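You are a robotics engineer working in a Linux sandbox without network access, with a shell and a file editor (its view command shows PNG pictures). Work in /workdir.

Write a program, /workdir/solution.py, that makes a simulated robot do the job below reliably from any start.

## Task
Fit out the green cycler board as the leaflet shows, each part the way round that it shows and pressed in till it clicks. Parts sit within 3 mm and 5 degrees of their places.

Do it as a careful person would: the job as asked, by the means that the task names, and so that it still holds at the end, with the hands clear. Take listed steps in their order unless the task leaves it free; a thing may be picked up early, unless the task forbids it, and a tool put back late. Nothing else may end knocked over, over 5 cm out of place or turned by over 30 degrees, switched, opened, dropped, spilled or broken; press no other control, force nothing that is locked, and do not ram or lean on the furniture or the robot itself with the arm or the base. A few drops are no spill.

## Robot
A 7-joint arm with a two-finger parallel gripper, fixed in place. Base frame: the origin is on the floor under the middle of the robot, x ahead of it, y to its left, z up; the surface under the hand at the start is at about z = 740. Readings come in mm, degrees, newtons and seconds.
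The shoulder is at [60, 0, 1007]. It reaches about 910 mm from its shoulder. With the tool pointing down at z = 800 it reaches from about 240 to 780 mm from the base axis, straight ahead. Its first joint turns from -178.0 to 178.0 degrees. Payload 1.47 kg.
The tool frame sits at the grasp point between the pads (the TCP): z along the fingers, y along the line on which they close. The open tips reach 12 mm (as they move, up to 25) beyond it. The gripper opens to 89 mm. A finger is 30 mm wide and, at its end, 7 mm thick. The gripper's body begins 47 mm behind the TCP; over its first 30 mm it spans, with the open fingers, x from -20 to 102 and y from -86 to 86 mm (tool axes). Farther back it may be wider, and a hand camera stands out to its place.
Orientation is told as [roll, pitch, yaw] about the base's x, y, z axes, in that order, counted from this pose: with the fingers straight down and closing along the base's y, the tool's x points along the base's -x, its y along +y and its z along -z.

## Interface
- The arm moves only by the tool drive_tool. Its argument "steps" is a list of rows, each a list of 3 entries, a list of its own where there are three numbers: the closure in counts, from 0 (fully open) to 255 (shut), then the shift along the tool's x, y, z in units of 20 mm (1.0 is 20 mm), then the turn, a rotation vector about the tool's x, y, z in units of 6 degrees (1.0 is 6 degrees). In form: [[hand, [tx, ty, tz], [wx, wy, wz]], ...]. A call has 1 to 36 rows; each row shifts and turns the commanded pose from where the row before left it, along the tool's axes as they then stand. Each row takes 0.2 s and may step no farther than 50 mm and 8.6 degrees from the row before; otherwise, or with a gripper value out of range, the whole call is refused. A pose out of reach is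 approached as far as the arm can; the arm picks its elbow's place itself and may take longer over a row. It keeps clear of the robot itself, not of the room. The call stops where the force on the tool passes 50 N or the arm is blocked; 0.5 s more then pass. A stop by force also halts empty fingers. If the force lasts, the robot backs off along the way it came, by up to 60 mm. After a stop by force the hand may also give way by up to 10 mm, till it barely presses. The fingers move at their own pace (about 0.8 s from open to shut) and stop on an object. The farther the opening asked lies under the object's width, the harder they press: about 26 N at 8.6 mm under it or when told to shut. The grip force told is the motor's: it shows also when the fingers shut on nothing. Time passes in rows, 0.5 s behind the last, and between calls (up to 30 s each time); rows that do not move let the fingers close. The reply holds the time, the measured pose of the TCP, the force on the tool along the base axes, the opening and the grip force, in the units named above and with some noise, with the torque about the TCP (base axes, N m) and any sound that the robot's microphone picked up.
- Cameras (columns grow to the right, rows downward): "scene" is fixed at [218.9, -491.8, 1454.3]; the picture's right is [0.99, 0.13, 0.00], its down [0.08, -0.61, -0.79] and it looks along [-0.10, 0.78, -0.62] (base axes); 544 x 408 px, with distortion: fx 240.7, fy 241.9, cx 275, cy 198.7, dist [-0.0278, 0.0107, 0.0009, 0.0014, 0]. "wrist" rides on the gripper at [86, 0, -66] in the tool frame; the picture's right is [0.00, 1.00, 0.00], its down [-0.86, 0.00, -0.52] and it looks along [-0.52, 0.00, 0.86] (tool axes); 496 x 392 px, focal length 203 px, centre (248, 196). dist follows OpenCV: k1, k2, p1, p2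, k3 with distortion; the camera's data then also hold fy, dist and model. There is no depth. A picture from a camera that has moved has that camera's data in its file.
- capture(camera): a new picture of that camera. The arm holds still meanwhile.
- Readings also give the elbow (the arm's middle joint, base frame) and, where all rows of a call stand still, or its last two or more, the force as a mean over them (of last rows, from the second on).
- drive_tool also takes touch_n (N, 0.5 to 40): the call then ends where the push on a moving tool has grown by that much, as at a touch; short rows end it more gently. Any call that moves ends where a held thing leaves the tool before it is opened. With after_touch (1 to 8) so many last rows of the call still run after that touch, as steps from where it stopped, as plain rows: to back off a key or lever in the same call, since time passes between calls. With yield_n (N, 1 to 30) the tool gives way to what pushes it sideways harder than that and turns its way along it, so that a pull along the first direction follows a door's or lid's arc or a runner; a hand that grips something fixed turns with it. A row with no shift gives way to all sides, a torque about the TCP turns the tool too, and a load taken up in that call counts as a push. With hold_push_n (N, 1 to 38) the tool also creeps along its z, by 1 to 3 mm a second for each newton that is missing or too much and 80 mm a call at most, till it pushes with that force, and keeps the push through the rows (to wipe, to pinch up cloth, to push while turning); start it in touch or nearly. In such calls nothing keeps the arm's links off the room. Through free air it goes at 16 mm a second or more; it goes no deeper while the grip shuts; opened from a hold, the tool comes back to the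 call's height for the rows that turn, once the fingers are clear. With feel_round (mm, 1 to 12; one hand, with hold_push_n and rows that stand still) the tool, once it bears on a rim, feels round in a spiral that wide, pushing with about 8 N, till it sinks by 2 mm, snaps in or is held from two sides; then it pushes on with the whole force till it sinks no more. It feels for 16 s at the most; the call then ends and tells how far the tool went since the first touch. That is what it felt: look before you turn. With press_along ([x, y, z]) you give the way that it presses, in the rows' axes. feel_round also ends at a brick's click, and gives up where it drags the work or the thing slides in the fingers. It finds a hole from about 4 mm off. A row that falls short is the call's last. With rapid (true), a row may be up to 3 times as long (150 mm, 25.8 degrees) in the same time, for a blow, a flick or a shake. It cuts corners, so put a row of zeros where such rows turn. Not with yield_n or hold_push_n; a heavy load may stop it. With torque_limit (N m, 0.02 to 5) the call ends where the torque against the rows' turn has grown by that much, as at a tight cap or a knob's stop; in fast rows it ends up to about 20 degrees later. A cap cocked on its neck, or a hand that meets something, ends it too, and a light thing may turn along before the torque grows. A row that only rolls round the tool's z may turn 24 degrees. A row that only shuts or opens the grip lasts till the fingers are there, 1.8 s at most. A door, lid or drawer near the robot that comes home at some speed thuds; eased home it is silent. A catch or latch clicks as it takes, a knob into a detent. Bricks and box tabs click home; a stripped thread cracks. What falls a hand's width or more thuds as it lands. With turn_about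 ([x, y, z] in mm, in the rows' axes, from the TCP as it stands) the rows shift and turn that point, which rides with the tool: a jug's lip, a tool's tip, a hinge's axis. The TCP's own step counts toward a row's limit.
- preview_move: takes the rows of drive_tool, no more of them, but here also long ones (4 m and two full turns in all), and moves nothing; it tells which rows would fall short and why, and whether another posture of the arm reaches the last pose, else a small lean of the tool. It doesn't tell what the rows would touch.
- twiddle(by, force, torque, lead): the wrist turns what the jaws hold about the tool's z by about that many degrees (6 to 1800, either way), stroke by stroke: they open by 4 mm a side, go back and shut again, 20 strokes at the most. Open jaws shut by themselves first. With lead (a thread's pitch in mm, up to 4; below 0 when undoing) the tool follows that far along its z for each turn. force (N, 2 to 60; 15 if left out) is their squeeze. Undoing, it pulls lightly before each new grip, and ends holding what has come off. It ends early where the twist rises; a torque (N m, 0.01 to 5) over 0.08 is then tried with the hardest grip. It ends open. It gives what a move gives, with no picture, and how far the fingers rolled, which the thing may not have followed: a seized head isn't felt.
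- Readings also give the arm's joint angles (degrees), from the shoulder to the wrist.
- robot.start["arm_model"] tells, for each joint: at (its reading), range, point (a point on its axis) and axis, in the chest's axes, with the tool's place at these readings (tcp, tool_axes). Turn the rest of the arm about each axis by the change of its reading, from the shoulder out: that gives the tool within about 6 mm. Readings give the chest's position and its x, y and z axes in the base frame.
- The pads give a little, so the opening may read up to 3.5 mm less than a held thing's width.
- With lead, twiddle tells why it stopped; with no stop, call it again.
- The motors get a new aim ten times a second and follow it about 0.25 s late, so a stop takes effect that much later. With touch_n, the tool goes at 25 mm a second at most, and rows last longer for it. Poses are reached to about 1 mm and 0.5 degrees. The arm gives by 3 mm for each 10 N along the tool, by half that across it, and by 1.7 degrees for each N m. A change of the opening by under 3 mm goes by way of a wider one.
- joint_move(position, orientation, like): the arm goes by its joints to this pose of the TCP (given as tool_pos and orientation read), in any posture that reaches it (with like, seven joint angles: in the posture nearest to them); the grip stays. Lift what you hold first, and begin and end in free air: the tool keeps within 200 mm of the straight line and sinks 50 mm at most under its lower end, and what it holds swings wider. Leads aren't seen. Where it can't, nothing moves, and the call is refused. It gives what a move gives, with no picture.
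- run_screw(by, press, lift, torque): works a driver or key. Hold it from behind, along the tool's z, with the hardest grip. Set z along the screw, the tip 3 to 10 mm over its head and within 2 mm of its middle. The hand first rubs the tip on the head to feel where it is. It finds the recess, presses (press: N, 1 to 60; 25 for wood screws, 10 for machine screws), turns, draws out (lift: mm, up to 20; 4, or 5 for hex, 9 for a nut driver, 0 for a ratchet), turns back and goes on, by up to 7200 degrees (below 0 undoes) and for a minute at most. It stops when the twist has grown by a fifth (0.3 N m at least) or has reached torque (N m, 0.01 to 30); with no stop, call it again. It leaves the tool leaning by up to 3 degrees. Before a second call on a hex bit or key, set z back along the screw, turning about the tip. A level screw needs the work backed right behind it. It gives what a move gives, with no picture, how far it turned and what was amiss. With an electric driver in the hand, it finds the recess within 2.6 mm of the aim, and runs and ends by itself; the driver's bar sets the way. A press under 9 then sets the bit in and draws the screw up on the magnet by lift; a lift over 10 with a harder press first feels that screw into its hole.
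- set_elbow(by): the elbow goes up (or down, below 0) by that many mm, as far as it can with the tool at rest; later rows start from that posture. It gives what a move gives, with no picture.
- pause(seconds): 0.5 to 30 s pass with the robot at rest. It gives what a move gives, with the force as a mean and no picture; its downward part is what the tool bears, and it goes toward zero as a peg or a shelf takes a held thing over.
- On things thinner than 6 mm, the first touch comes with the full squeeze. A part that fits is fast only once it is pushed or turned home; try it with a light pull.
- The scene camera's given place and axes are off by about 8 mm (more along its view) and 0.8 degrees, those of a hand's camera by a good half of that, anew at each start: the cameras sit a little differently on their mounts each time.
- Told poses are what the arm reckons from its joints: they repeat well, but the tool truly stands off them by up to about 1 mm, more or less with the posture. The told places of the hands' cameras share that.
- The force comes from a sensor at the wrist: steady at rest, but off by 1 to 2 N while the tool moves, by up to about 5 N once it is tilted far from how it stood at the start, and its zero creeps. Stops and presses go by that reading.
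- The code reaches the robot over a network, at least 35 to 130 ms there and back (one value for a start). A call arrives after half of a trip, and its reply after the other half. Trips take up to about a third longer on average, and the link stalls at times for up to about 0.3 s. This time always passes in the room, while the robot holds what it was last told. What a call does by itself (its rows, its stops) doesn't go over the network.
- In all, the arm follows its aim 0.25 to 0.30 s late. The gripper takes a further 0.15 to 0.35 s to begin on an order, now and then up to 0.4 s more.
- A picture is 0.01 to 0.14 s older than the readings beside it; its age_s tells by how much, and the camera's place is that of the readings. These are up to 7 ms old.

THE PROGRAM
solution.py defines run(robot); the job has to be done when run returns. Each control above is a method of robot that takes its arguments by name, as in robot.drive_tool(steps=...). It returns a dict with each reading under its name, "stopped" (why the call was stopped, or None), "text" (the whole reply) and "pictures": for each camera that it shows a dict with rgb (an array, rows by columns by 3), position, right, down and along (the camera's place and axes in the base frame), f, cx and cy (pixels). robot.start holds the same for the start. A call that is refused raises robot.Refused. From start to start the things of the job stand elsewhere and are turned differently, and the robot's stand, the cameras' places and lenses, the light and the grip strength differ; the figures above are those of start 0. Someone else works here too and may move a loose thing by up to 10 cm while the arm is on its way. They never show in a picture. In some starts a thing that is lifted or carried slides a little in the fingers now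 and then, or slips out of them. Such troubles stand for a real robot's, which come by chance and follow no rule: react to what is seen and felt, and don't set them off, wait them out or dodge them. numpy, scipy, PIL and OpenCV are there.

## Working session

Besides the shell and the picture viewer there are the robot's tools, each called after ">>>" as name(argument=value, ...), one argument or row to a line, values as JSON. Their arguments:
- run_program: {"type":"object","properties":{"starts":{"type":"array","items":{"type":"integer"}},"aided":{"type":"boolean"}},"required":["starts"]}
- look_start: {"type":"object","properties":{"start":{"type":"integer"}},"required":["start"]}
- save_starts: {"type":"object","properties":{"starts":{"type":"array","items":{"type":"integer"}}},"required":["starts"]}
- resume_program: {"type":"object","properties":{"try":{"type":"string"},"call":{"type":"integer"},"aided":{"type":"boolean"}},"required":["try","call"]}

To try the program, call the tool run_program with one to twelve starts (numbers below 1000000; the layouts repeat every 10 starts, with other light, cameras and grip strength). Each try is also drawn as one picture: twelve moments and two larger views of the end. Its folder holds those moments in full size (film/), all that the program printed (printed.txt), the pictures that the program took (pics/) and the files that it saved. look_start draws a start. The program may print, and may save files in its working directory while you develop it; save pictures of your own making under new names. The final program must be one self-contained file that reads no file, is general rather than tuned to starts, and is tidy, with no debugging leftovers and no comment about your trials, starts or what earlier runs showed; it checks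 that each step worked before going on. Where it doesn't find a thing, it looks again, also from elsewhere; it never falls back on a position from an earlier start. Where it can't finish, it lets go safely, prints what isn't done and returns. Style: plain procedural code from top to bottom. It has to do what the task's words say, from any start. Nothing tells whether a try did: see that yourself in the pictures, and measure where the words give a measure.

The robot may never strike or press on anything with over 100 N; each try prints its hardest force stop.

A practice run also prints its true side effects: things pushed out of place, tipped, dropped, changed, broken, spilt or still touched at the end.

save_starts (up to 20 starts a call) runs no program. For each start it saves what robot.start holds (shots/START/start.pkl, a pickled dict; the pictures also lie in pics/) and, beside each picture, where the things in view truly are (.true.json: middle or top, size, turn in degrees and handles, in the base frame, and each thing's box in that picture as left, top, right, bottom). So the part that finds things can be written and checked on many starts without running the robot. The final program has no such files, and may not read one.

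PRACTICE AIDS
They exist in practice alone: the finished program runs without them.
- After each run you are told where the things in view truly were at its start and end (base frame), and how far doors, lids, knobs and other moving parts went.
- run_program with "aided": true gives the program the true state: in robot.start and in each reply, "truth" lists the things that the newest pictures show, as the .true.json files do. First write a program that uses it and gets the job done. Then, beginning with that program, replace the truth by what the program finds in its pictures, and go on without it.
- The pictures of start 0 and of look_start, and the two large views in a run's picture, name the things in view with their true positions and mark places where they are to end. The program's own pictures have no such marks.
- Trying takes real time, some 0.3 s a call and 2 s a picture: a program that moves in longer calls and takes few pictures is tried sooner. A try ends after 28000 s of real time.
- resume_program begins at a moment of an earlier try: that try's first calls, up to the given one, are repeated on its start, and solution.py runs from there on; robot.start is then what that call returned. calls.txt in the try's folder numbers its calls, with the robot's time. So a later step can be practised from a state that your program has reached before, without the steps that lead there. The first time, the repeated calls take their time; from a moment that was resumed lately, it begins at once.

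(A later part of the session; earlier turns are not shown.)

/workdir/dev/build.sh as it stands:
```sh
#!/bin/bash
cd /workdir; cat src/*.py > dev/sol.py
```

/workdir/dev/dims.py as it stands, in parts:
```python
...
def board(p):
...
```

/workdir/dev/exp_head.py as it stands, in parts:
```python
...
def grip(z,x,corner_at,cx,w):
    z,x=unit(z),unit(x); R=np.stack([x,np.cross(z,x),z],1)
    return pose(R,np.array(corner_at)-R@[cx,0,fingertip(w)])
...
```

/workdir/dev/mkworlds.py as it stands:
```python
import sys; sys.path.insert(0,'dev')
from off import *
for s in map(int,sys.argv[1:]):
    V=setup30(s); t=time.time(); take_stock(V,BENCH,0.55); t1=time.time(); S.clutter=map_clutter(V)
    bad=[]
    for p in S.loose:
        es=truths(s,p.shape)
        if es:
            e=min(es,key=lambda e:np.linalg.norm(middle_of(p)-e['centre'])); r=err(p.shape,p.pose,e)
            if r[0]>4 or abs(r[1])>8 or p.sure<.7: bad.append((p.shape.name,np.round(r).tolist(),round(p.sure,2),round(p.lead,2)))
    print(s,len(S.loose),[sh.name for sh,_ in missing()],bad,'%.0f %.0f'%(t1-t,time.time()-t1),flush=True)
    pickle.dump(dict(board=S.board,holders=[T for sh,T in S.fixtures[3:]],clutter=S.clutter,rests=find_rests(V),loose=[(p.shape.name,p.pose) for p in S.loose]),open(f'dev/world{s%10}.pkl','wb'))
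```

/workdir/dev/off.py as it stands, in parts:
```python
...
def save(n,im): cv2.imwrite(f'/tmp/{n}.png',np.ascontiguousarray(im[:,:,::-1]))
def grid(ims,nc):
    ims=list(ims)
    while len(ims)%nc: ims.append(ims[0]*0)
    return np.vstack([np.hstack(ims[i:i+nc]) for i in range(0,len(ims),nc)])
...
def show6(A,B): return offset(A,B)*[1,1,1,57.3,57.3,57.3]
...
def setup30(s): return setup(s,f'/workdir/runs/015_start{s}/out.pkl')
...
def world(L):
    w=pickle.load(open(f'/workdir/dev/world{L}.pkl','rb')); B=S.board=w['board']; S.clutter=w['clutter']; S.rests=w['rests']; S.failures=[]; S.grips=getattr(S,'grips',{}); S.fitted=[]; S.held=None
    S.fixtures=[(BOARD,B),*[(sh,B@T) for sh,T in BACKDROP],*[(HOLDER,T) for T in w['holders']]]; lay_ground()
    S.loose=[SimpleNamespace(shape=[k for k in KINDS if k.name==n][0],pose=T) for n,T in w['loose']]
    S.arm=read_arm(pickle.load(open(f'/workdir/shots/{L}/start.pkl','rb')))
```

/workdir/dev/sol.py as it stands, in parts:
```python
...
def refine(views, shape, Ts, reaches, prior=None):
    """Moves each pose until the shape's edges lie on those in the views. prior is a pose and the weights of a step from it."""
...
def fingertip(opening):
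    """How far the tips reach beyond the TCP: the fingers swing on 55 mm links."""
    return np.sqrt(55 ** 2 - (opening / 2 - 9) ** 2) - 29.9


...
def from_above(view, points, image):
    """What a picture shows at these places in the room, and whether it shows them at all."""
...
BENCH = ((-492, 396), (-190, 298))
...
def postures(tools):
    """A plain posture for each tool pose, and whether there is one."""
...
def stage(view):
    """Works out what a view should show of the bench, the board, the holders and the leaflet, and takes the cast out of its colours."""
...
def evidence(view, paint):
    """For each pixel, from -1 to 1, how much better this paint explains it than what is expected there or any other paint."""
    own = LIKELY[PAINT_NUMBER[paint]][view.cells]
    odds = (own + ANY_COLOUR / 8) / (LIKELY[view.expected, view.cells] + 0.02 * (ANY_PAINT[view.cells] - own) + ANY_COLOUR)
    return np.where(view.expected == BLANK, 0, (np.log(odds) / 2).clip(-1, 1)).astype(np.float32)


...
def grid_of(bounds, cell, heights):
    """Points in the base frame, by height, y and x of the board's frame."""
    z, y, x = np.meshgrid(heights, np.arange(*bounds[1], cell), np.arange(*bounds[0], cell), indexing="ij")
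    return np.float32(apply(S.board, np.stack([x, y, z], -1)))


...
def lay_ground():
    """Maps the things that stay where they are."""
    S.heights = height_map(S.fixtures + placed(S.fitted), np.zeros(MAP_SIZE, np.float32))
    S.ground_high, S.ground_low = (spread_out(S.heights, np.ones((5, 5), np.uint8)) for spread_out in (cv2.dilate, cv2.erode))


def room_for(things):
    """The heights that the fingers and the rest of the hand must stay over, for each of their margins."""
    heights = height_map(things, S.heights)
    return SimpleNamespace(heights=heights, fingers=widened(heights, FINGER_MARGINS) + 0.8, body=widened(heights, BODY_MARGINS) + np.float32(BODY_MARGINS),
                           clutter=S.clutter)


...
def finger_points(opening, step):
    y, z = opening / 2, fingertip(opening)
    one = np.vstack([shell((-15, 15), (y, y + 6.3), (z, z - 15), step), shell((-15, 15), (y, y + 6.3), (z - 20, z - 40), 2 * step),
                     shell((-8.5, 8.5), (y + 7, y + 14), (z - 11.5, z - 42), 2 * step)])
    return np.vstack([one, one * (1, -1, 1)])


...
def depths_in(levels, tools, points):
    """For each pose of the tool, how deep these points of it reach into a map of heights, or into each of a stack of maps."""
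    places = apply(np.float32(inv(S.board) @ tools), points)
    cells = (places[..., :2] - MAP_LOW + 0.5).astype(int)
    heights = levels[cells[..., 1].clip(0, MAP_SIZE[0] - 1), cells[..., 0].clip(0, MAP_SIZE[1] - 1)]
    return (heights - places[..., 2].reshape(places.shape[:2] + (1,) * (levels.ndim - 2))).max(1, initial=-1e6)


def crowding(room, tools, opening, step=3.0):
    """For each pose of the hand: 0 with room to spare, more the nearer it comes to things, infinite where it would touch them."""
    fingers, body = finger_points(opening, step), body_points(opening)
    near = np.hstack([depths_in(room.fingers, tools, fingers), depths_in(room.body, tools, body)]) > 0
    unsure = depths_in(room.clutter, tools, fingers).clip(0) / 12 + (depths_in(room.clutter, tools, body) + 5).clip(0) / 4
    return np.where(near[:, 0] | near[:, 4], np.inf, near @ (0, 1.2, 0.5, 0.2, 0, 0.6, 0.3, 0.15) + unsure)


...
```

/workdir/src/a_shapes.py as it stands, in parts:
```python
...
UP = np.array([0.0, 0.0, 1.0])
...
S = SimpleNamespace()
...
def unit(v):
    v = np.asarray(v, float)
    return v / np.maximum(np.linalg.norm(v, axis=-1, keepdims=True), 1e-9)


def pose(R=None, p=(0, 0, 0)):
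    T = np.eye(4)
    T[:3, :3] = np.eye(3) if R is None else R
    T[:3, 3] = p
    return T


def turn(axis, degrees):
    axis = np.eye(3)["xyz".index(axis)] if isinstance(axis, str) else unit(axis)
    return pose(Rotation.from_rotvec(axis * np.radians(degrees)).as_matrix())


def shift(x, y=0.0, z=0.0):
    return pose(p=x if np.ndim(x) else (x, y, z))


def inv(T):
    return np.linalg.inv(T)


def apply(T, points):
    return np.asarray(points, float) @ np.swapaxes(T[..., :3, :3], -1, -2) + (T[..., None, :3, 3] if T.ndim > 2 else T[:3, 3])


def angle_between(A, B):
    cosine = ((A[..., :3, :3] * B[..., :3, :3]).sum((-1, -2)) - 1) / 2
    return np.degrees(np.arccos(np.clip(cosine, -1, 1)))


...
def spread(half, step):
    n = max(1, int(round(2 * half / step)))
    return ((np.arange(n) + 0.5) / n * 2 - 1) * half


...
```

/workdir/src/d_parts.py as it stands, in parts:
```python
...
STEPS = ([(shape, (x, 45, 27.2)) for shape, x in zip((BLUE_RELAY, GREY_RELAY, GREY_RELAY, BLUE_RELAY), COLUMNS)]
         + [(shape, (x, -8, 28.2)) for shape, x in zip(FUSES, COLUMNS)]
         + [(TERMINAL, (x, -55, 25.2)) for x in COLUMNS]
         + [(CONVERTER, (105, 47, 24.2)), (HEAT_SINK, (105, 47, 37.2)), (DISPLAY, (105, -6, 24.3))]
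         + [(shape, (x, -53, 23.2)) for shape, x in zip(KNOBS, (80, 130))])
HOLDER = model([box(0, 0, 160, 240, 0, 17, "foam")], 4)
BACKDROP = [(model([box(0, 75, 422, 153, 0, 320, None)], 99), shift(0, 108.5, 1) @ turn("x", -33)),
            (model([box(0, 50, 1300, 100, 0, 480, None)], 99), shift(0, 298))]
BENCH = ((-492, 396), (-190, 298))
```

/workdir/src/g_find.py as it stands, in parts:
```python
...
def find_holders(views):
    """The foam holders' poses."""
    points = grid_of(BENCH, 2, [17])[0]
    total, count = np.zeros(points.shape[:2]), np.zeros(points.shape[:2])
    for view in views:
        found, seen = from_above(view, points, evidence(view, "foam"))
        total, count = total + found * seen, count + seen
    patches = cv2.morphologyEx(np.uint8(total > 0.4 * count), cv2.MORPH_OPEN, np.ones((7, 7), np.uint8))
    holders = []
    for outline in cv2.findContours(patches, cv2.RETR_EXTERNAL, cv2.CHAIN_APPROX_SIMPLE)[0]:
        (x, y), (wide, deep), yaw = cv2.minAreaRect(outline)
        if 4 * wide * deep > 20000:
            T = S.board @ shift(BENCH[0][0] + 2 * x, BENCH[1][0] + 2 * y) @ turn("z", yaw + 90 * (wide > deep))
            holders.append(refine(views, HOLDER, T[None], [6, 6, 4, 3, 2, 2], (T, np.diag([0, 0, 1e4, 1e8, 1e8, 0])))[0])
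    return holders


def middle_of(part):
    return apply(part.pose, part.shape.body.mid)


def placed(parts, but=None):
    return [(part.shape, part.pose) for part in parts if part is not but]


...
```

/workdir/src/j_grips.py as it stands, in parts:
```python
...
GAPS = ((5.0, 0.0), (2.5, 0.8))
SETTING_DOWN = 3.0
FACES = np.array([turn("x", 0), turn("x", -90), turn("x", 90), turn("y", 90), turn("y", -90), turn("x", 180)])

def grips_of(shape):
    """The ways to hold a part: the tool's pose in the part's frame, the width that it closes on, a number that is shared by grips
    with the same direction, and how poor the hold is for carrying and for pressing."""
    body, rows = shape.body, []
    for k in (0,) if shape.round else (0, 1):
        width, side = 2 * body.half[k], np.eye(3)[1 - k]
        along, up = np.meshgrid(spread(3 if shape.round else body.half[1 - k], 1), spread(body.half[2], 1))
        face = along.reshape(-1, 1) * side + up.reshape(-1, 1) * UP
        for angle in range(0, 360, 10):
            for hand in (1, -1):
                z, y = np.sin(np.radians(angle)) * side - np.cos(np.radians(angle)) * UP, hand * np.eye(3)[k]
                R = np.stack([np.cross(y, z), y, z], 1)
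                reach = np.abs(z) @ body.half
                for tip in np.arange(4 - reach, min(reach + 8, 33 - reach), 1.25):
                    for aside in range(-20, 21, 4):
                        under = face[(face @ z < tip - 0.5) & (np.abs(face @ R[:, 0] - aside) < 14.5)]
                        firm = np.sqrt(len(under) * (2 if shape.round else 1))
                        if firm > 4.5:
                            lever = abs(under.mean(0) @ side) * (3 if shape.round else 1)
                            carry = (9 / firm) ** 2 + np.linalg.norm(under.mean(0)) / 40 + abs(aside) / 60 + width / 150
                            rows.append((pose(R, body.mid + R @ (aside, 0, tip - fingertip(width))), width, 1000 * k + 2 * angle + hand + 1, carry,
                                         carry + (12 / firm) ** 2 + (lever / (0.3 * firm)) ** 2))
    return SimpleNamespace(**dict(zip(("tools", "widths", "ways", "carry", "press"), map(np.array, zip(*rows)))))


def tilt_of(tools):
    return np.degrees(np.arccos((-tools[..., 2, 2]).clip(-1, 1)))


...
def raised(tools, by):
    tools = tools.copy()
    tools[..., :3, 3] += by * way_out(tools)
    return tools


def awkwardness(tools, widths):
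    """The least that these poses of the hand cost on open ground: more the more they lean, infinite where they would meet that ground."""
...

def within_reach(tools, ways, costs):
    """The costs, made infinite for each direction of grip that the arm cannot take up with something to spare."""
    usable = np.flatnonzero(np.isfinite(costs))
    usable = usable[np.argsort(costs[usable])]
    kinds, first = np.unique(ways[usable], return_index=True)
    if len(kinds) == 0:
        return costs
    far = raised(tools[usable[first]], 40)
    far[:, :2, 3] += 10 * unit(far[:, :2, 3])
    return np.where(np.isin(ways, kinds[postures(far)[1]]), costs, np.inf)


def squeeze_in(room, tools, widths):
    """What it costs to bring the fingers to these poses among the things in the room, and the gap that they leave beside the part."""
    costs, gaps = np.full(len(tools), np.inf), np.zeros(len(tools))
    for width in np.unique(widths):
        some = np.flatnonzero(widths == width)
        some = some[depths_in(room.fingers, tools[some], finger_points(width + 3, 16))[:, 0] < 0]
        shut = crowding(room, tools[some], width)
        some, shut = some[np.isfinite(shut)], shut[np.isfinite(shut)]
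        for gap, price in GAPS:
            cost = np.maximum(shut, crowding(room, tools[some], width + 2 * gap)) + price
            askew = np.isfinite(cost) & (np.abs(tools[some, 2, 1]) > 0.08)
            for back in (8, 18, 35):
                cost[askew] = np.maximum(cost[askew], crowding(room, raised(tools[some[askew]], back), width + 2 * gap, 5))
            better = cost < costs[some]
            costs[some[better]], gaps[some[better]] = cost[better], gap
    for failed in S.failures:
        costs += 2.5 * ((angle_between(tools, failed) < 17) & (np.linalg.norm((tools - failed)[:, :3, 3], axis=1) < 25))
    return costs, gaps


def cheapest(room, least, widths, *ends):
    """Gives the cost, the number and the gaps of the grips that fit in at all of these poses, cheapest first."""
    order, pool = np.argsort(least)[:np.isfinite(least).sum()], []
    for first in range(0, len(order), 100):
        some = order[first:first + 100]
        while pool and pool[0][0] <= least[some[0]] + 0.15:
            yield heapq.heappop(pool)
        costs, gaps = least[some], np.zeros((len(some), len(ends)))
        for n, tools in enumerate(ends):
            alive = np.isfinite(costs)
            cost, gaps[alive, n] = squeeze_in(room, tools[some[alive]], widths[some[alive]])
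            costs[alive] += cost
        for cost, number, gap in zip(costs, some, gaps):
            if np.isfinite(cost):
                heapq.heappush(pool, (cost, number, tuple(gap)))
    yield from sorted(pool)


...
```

```bash
cd /workdir; python - <<'E'
p='src/g_find.py'; s=open(p).read()
a=s.index('    patches = cv2.morphologyEx'); b=s.index('def middle_of(')
s=s[:a]+'''    foam, holders = np.float32(total / (count + 1)), []
    x, y = np.meshgrid(*[np.arange(-160, 161, 2.0)] * 2)
    scores = []
    for yaw in range(0, 180, 3):
        u, v = np.abs(apply(turn("z", -yaw), np.dstack([x, y, 0 * x]))).transpose(2, 0, 1)[:2]
        pattern = np.float32((u < 80) & (v < 120)) * 2 - ((u < 90) & (v < 130))
        scores.append(cv2.filter2D(foam, -1, np.float32(pattern / np.abs(pattern).sum()), borderType=cv2.BORDER_CONSTANT))
    scores = np.array(scores)
    while scores.max() > 0.3:
        n, row, column = np.unravel_index(scores.argmax(), scores.shape)
        T = shift(points[row, column] - 17 * UP) @ pose(S.board[:3, :3]) @ turn("z", 3 * n)
        holders.append(refine(views, HOLDER, T[None], [6, 6, 4, 3, 2, 2], (T, np.diag([0, 0, 1e4, 1e8, 1e8, 0])))[0])
        scores[:, np.linalg.norm(points - points[row, column], axis=2) < 170] = 0
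    return holders


'''+s[b:]
open(p,'w').write(s)
p='src/d_parts.py'; s=open(p).read()
s=s.replace("shift(0, 298))]","shift(0, 301))]")
open(p,'w').write(s)

p='src/j_grips.py'; s=open(p).read()
a=s.index('def grips_of('); b=s.index('def tilt_of(')
s=s[:a]+'''def grips_of(shape):
    """The ways to hold a part: the tool's pose in the part's frame, the width that it closes on, a number that is shared by grips
    with the same direction, and how poor the hold is for carrying and for pressing."""
    body, rows = shape.body, []
    pins = [b for b in shape.solids[1:] if b.half[0] > 3.5 and b.mid[1] == 0]
    for k in (0,) + (() if shape.round else (1,)) + ((2,) if pins or shape.round else ()):
        side, up = np.delete(np.eye(3), k, 0)
        width, middle = 2 * body.half[k] + shape.pins * (k == 2), body.mid - UP * shape.pins / 2 * (k == 2)
        barrel = shape.round and k == 0
        along, high = np.meshgrid(spread(3 if barrel else body.half @ side, 1), spread(body.half @ up, 1))
        face = along.reshape(-1, 1) * side + high.reshape(-1, 1) * up
        face = face[np.hypot(face[:, 0], face[:, 1]) < body.half[0]] if shape.round else face
        for angle, hand in itertools.product(range(0, 360, 10), (1, -1)):
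            z, y = np.sin(np.radians(angle)) * side - np.cos(np.radians(angle)) * up, hand * np.eye(3)[k]
            R = np.stack([np.cross(y, z), y, z], 1)
            reach = body.half[0] if shape.round and k == 2 else np.abs(z) @ body.half
            for tip, aside in itertools.product(np.arange(3.5 - reach, min(reach + 8, 33 - reach), 1.25), range(-24, 25, 4)):
                under = face[(face @ z < tip - 0.5) & (np.abs(face @ R[:, 0] - aside) < 14.5)]
                firm = np.sqrt(len(under) * (2 if barrel else 1))
                if firm > 4.5 and (k < 2 or not pins or any(b.mid @ z < tip - 1.5 and abs(b.mid @ R[:, 0] - aside) < 13 for b in pins)):
                    lever = abs(under.mean(0) @ side) * (3 if barrel else 1)
                    carry = (9 / firm) ** 2 + np.linalg.norm(under.mean(0)) / 40 + abs(aside) / 60 + width / 150 + 1.5 * (k == 2)
                    press = carry + (12 / firm) ** 2 + (lever / (0.3 * firm)) ** 2 if k < 2 else np.inf
                    rows.append((pose(R, middle + R @ (aside, 0, tip - fingertip(width))), width, 1000 * k + 2 * angle + hand + 1, carry, press))
    return SimpleNamespace(**dict(zip(("tools", "widths", "ways", "carry", "press"), map(np.array, zip(*rows)))))


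'''+s[b:]
a=s.index('def within_reach('); b=s.index('def cheapest(')
s=s[:a]+'''def within_reach(tools, ways, costs):
    """The costs, made infinite for each direction of grip that the arm cannot take up with something to spare."""
    ways = ways * 100 + (np.linalg.norm(tools[:, :2, 3], axis=1).clip(740, 1100) - 740) // 6
    usable = np.flatnonzero(np.isfinite(costs))
    kinds, first = np.unique(ways[usable], return_index=True)
    if len(kinds) == 0:
        return costs
    far = raised(tools[usable[first]], 30)
    far[:, :2, 3] += 6 * unit(far[:, :2, 3])
    return np.where(np.isin(ways, kinds[postures(far)[1]]), costs, np.inf)


def squeeze_in(room, tools, widths, spans):
    """What it costs to bring the fingers to these poses among the things in the room, and how wide they open there.
    They must clear a span, and close to a width."""
    costs, openings = np.full(len(tools), np.inf), np.zeros(len(tools))
    for width, span in np.unique(np.column_stack([widths, np.maximum(widths, np.ceil(spans - 0.3))]), axis=0):
        some = np.flatnonzero((widths == width) & (np.maximum(widths, np.ceil(spans - 0.3)) == span))
        some = some[depths_in(room.fingers, tools[some], finger_points(span + 3, 16))[:, 0] < 0]
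        shut = crowding(room, tools[some], width)
        some, shut = some[np.isfinite(shut)], shut[np.isfinite(shut)]
        for gap, price in GAPS if len(some) and span < 80 else ():
            cost = np.maximum(shut, crowding(room, tools[some], span + 2 * gap)) + price
            askew = np.isfinite(cost) & (np.abs(tools[some, 2, 1]) > 0.08)
            for back in (8, 18, 35) if askew.any() else ():
                cost[askew] = np.maximum(cost[askew], crowding(room, raised(tools[some[askew]], back), span + 2 * gap, 5))
            better = cost < costs[some]
            costs[some[better]], openings[some[better]] = cost[better], span + 2 * gap
    for failed in S.failures:
        costs += 2.5 * ((angle_between(tools, failed) < 17) & (np.linalg.norm((tools - failed)[:, :3, 3], axis=1) < 25))
    return costs, openings


def cheapest(room, least, widths, *ends):
    """Gives the cost, the number and the openings of the grips that fit in at each end (tool poses and spans), cheapest first."""
    order, pool = np.argsort(least)[:np.isfinite(least).sum()], []
    for first in range(0, len(order), 150):
        some = order[first:first + 150]
        while pool and pool[0][0] <= least[some[0]] + 0.15:
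            yield heapq.heappop(pool)
        costs, openings = least[some], np.zeros((len(some), len(ends)))
        for n, (tools, spans) in enumerate(ends):
            alive = np.isfinite(costs)
            cost, openings[alive, n] = squeeze_in(room, tools[some[alive]], widths[some[alive]], spans[some[alive]])
            costs[alive] += cost
        for cost, number, opening in zip(costs, some, openings):
            if np.isfinite(cost):
                heapq.heappush(pool, (cost, number, tuple(opening)))
    yield from sorted(pool)


def options(grips, poses, prices):
    """The grips that are possible on open ground for a part at any of these poses, with the least that each costs."""
    parts = []
    for n, T in enumerate(poses):
        some = np.flatnonzero(np.isfinite(prices) & (grips.tools[:, :3, 2] @ T[2, :3] < -0.4))
        tools = T @ grips.tools[some]
        least = awkwardness(tools, grips.widths[some]) + prices[some]
        parts.append([column[np.isfinite(least)] for column in (tools, some, grips.ways[some] + 10000 * n, least, np.full(len(some), n))])
    tools, numbers, ways, least, which = map(np.concatenate, zip(*parts))
    return SimpleNamespace(tools=tools, numbers=numbers, least=within_reach(tools, ways, least), which=which, widths=grips.widths[numbers])


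def pick_options(part, grips, skews):
    """The grips on a part where it lies. A part that is taken askew turns in between the fingers as they close."""
    shape, middle, T = part.shape, shift(middle_of(part)), part.pose
    poses, prices = [middle @ turn("z", skew) @ inv(middle) @ T for skew in skews], [(skew / 13) ** 2 + 0.7 * (skew != 0) for skew in skews]
    if shape.round and abs(T[2, 2]) > 0.9:
        poses, prices = [T @ turn("z", a) for a in range(0, 180, 15)], np.zeros(12)
    elif shape.round:
        poses = [U @ turn("z", np.degrees(np.arctan2(-T[2, 0], T[2, 1]))) for U in poses]
    found = options(grips, poses, 0 * grips.carry)
    found.least += np.array(prices)[found.which]
    across = np.einsum("nj,nkj->nk", found.tools[:, :3, 1], apply(T, shape.corners if not shape.round else shape.rim)[None] - found.tools[:, None, :3, 3])
    found.spans = 2 * np.abs(across).max(1)
    return found


def resting_on(shape, face, place, yaw=0.0):
    """The pose of a part that lies on one of its faces at a place."""
    T = turn("z", yaw) @ face @ shift(-shape.body.mid)
    return shift(place - UP * apply(T, shape.corners)[:, 2].min()) @ T


def straight_in(room, picks, seats):
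    """The best move that takes a part to its seat in one grip."""
    order = np.lexsort((seats.least, seats.numbers))
    first, last = (np.searchsorted(seats.numbers[order], picks.numbers, side) for side in ("left", "right"))
    one = np.concatenate([np.flatnonzero(first + k < last) for k in range(6)])
    two = order[np.concatenate([first[first + k < last] + k for k in range(6)])]
    for cost, n, openings in cheapest(room, picks.least[one] + seats.least[two], picks.widths[one], (picks.tools[one], picks.spans[one]), (seats.tools[two], picks.widths[one])):
        return SimpleNamespace(cost=cost, pick=picks.tools[one[n]], number=picks.numbers[one[n]], openings=openings, place=shift(0, 0, 2) @ seats.tools[two[n]], seated=True)
    return None


def by_way_of_rest(room, part, others, picks, seats, limit):
    """The best move that sets a part down, in the open, in such a way that it can be taken from there to its seat."""
    shape, grips = part.shape, S.grips[part.shape.name]
    faces = FACES[1:3] if shape.name.endswith("fuse") else FACES[[0, 1, 5]] if shape.round else FACES
    lying = [awkwardness(resting_on(shape, face, S.board[:3, 3]) @ grips.tools, grips.widths) for face in faces]
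    onward, empty = [], room_for([])
    for flat in lying:
        cost, n, _ = next(cheapest(empty, seats.least + flat[seats.numbers], seats.widths, (seats.tools, seats.widths)), (np.inf, 0, ()))
        onward.append((cost, seats.numbers[n]))
    onward = [min([direct] + [(SETTING_DOWN + (flat + other + grips.carry).min() + further[0], (flat + other + grips.carry).argmin())
                              for other, further in zip(lying, onward)]) for flat, direct in zip(lying, onward)]
    totals = np.array([flat + cost for flat, (cost, _) in zip(lying, onward)])
    least = picks.least + (SETTING_DOWN + grips.carry + totals.min(0))[picks.numbers]
    for cost, n, openings in itertools.islice(cheapest(room, np.where(least < limit, least, np.inf), picks.widths, (picks.tools, picks.spans)), 0, 60, 12):
        face = totals[:, picks.numbers[n]].argmin()
        rest = choose_rest(room, part, others, faces[face], picks.numbers[n], onward[face][1])
        if rest is not None and cost < limit:
            return SimpleNamespace(cost=cost, pick=picks.tools[n], number=picks.numbers[n], openings=(openings[0], rest[1]), place=rest[0], seated=False)
    return None


def choose_rest(room, part, others, face, *numbers):
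    """Where to set a part down in the first of two grips so that the second can follow: the tool's pose and its opening."""
    grips, clear = S.grips[part.shape.name], np.linalg.norm(part.shape.body.half) + 12
    places = [place for place in S.rests if all(np.linalg.norm((place - middle_of(other))[:2]) > clear + np.linalg.norm(other.shape.body.half) for other in others)]
    if not places:
        return None
    poses = np.array([resting_on(part.shape, face, place, yaw + 15) for place in places for yaw in range(0, 360, 30)])
    (first, width), (second, next_width) = ((poses @ grips.tools[n], np.full(len(poses), grips.widths[n])) for n in numbers)
    least = (np.linalg.norm(poses[:, :2, 3] - S.board[:2, 3], axis=1) + np.linalg.norm(poses[:, :2, 3] - middle_of(part)[:2], axis=1)) / 1500
    least = least + np.abs(np.linalg.norm(poses[:, :2, 3], axis=1) - 540) / 400 + squeeze_in(room, second, next_width, next_width)[0]
    for tools in (first, second):
        least = within_reach(tools, np.arange(len(poses)), least)
    for _, n, openings in cheapest(room, least, width, (first, width)):
        return first[n], openings[0]
    return None


def plan_move(part, seat, others, aside=False):
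    """The best next move of a part: straight into its seat, or else (or to put it aside) to a rest."""
    shape, room = part.shape, room_for(placed(others))
    if shape.name not in S.grips:
        S.grips[shape.name] = grips_of(shape)
    grips, best = S.grips[shape.name], None
    seats = options(grips, [shift(0, 0, -2) @ seat @ turn("z", a) for a in shape.fits], grips.press)
    seats.least += (tilt_of(seats.tools) / 45) ** 2
    for skews, enough in (((0,), 5.5), ((-24, -12, 12, 24), 0)):
        picks = pick_options(part, grips, skews)
        plan = None if aside else straight_in(room, picks, seats)
        best = plan if best is None or (plan is not None and plan.cost < best.cost) else best
        if best is None or best.cost > SETTING_DOWN + 1.5:
            best = by_way_of_rest(room, part, others, picks, seats, np.inf if best is None else best.cost) or best
        if best is not None and (best.cost < enough or (not best.seated and squeeze_in(room, best.pick[None], *[grips.widths[[best.number]]] * 2)[0][0] < 1)):
            break
    return best
'''
open(p,'w').write(s)
E
dev/build.sh; (OMP_NUM_THREADS=1 python dev/mkworlds.py 30 31 32 33 34 & OMP_NUM_THREADS=1 python dev/mkworlds.py 35 36 37 38 39; wait) | grep -v '17 \[\] \[\]'
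cat > dev/plans.py <<'E'
import sys; sys.path.insert(0,'dev')
from off import *
def step(part,seat,aside=False):
    t=time.time(); pl=plan_move(part,seat,[p for p in S.loose if p is not part],aside)
    if pl is None: return None,' NONE'+str(apply(inv(S.board),middle_of(part)).round())
    g=S.grips[part.shape.name]; H=g.tools[pl.number]; w=g.widths[pl.number]
    sk=0 if part.shape.round else angle_between(pl.pick@inv(H),part.pose)
    txt=' %.1f(%d>%d%s%s%s)'%(pl.cost,round(tilt_of(pl.pick)),round(tilt_of(pl.place)),'' if min(pl.openings)-w>7 else 'n','z' if abs(H[2,1])>.9 else '',' s%d'%round(sk) if sk>3 else '')+('[%.0fs]'%(time.time()-t) if time.time()-t>8 else '')
    part.pose=pl.place@inv(H); return pl,txt
for L in map(int,sys.argv[1:]):
    world(L); o=[]; t0=time.time(); assert np.abs(np.abs([show6(S.board,T)[:2] for _,T in S.fixtures[3:]])-(277,22)).max()<1.5 and len(S.fixtures)==5
    for p in S.loose:
        if (np.abs(apply(inv(S.board),middle_of(p))[:2])<(155,80)).all(): o.append('park '+p.shape.name[:5]+step(p,S.board@shift([a for s,a in STEPS if s is p.shape][0]),True)[1])
    for shape,at in STEPS:
        seat=S.board@shift(at); part=[p for p in S.loose if p.shape is shape][0]; txt=''
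        for k in range(4):
            pl,t=step(part,seat); txt+=t
            if pl is None or pl.seated: break
        if pl is None or k>0 or pl.cost>2.6: o.append(shape.name.replace(' ','')[:7]+txt)
        S.loose=[p for p in S.loose if p is not part]; part.pose=seat; S.fitted.append(part); lay_ground()
    print('L',L,len(S.rests),'%.0fs'%(time.time()-t0),' | '.join(o),flush=True)
E
(OMP_NUM_THREADS=1 python dev/plans.py 0 1 2 3 4 & OMP_NUM_THREADS=1 python dev/plans.py 5 6 7 8 9; wait)
```

```text
36 17 [] [('converter', [6.0, 117.0, 180.0], np.float64(0.8), np.float64(0.02))] 29 3
34 17 [] [('display', [3.0, -14.0, 0.0], np.float64(0.83), np.float64(0.2))] 29 3Traceback (most recent call last):
  File "/workdir/dev/plans.py", line 11, in <module>
    world(L); o=[]; t0=time.time(); assert np.abs(np.abs([show6(S.board,T)[:2] for _,T in S.fixtures[3:]])-(277,22)).max()<1.5 and len(S.fixtures)==5
                                           ^^^^^^^^^^^^^^^^^^^^^^^^^^^^^^^^^^^^^^^^^^^^^^^^^^^^^^^^^^^^^^^^^^^^^^^^^^^^^^^^^^^^^^^^^^^^^^^^^^^^^^^^^^
AssertionError
Traceback (most recent call last):
  File "/workdir/dev/plans.py", line 11, in <module>
    world(L); o=[]; t0=time.time(); assert np.abs(np.abs([show6(S.board,T)[:2] for _,T in S.fixtures[3:]])-(277,22)).max()<1.5 and len(S.fixtures)==5
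                                           ^^^^^^^^^^^^^^^^^^^^^^^^^^^^^^^^^^^^^^^^^^^^^^^^^^^^^^^^^^^^^^^^^^^^^^^^^^^^^^^^^^^^^^^^^^^^^^^^^^^^^^^^^^
AssertionError
```

```bash
cd /workdir; cat > /tmp/t3.py <<'E'
import sys; sys.path.insert(0,'dev')
from off import *
for L in range(10):
    world(L); print(L,[show6(S.board,T)[[0,1,5]].round(1).tolist() for _,T in S.fixtures[3:]],end=' ')
ims=[]
for s in (30,35):
    V=setup30(s); S.fixtures=S.fixtures[:3]; V=[stage(v) for v in V]; print(S.tint)
    points = grid_of(BENCH, 2, [17])[0]; total=count=0
    for view in V:
        found, seen = from_above(view, points, evidence(view, "foam")); total, count = total + found * seen, count + seen
    ims.append(np.dstack([(total/(count+1)*127+128)[::-1]]*3).astype('u1'))
save('a',grid(ims,2))
E
python /tmp/t3.py
```

```text
0 [[-269.0, -23.7, -0.2], [292.4, -50.6, 177.2]] 1 [[-277.0, -22.2, 0.0], [280.2, -22.2, -0.5]] 2 [[-277.1, -20.9, -0.1], [276.6, -23.1, -0.2]] 3 [[-276.8, -22.0, -0.0], [276.9, -22.0, 0.1]] 4 [[-277.3, -21.8, 0.1], [276.7, -22.0, 0.1]] 5 [[276.8, -21.5, 0.1], [-263.3, -24.2, -0.2]] 6 [[-276.6, -22.6, 0.1], [276.9, -21.0, 0.1]] 7 [[-276.9, -21.8, -0.0], [277.0, -22.1, -0.0]] 8 [[-277.2, -21.2, 0.0], [276.9, -22.3, -0.1]] 9 [[276.9, -22.3, -0.0], [-277.1, -21.8, -0.0]] [-0.06 -0.08 -0.08]
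[-0.14 -0.16 -0.17]
```

View /tmp/a.png

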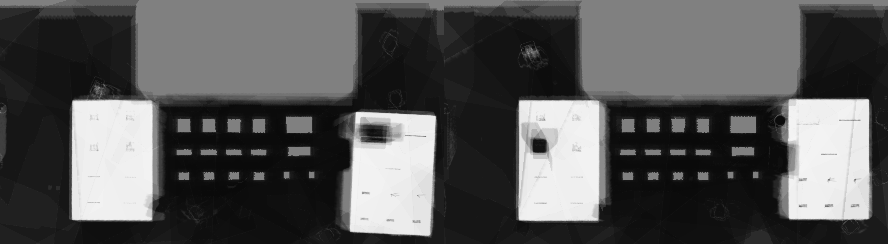

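```bash
cd /workdir; sed -i 's/; assert np.abs.*$//' dev/plans.py; (OMP_NUM_THREADS=1 python dev/plans.py 0 1 2 3 4 & OMP_NUM_THREADS=1 python dev/plans.py 5 6 7 8 9; wait)
```

```text
L 5 28 21s redfuse 11.9(9>10) 7.5(60>30) | yellowf 11.8(9>10) 7.5(60>30) | bluefus 9.1(60>30 s12) | greenfu 14.0(29>30) 7.5(60>30) | termina 5.9(50>40) 0.9(0>0) | heatsin 2.9(19>20)
L 0 33 25s park white 6.5(20>20) | park red k 6.2(9>10) | redfuse 13.3(2>0z) 7.5(60>30) | yellowf 12.8(8>0) 7.5(60>30) | bluefus 11.6(9>10) 7.5(60>30) | greenfu 10.7(62>30 s12) | termina 9.2(1>0) 5.9(50>40) 0.9(0>0)
L 6 27 8s greyrel 5.9(30>60) 0.6(0>0) | redfuse 10.4(56>30) | yellowf 7.3(59>30) | bluefus 13.5(1>0z) 7.5(60>30) | greenfu 8.3(50>40) | convert 10.3(30>30) 5.8(60>30) | heatsin 6.3(39>40 s12) | redknob 2.7(23>20)
L 1 30 9s redfuse 10.4(61>30n) | yellowf 10.1(50>50) | bluefus 16.0(37>30 s12) 7.5(60>30) | greenfu 15.6(30>30z) 7.5(60>30) | heatsin 10.6(46>50 s24) 0.9(0>0)
L 2 33 8s park white 6.1(21>20) | park red k 6.0(10>10) | redfuse 7.7(61>30) | yellowf 8.8(62>30 s12) | bluefus 11.3(1>0) 7.5(60>30) | greenfu 11.8(2>0) 7.5(60>30) | display 3.3(38>10)
L 7 35 14s greyrel 10.2(51>50 s24) | bluerel 4.7(11>40) 0.6(0>0) | redfuse 8.7(62>30) | yellowf 11.3(0>0) 7.5(60>30) | bluefus 13.1(9>0z) 7.5(60>30) | greenfu 12.7(1>0z) 7.5(60>30) | termina 9.2(0>0) 5.9(50>40) 0.9(0>0)
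L 8 35 7s park red k 5.3(1>0) | redfuse 12.1(11>10) 7.5(60>30) | yellowf 11.3(2>0) 7.5(60>30) | bluefus 12.7(2>0z) 7.5(60>30) | greenfu 7.9(60>30) | termina 3.8(32>30) | display 3.7(13>30)
L 3 32 8s redfuse 8.4(49>40) | yellowf 10.5(40>50) | bluefus 16.4(7>0z s12) 7.5(60>30) | greenfu 11.3(0>0) 7.5(60>30) | termina 9.6(1>0) 5.5(60>30) | display 11.7(51>50 s12) 1.3(0>0)
L 9 30 10s park red k 6.0(11>10) | bluerel 2.8(52>30) | bluerel 7.3(1>0) 3.9(60>30) | redfuse 11.6(12>0) 7.5(60>30) | yellowf 10.4(40>50) | bluefus 9.2(61>30n) | greenfu 12.3(11>10) 7.5(60>30) | termina 6.3(30>60) 0.9(0>0) | heatsin 3.1(14>30) | display 4.6(27>10) | whitekn 17.0(31>60)
L 4 30 11s park white 6.3(16>20) | greyrel 2.9(21>20) | redfuse 11.3(1>0) 7.5(60>30) | yellowf 14.0(9>10) 7.5(60>30) | bluefus 10.1(51>40) | greenfu 11.7(36>40) | termina 8.1(50>40) 0.9(0>0) | convert 8.7(42>40 s12) 1.1(0>0) | heatsin 4.1(3>40)
```

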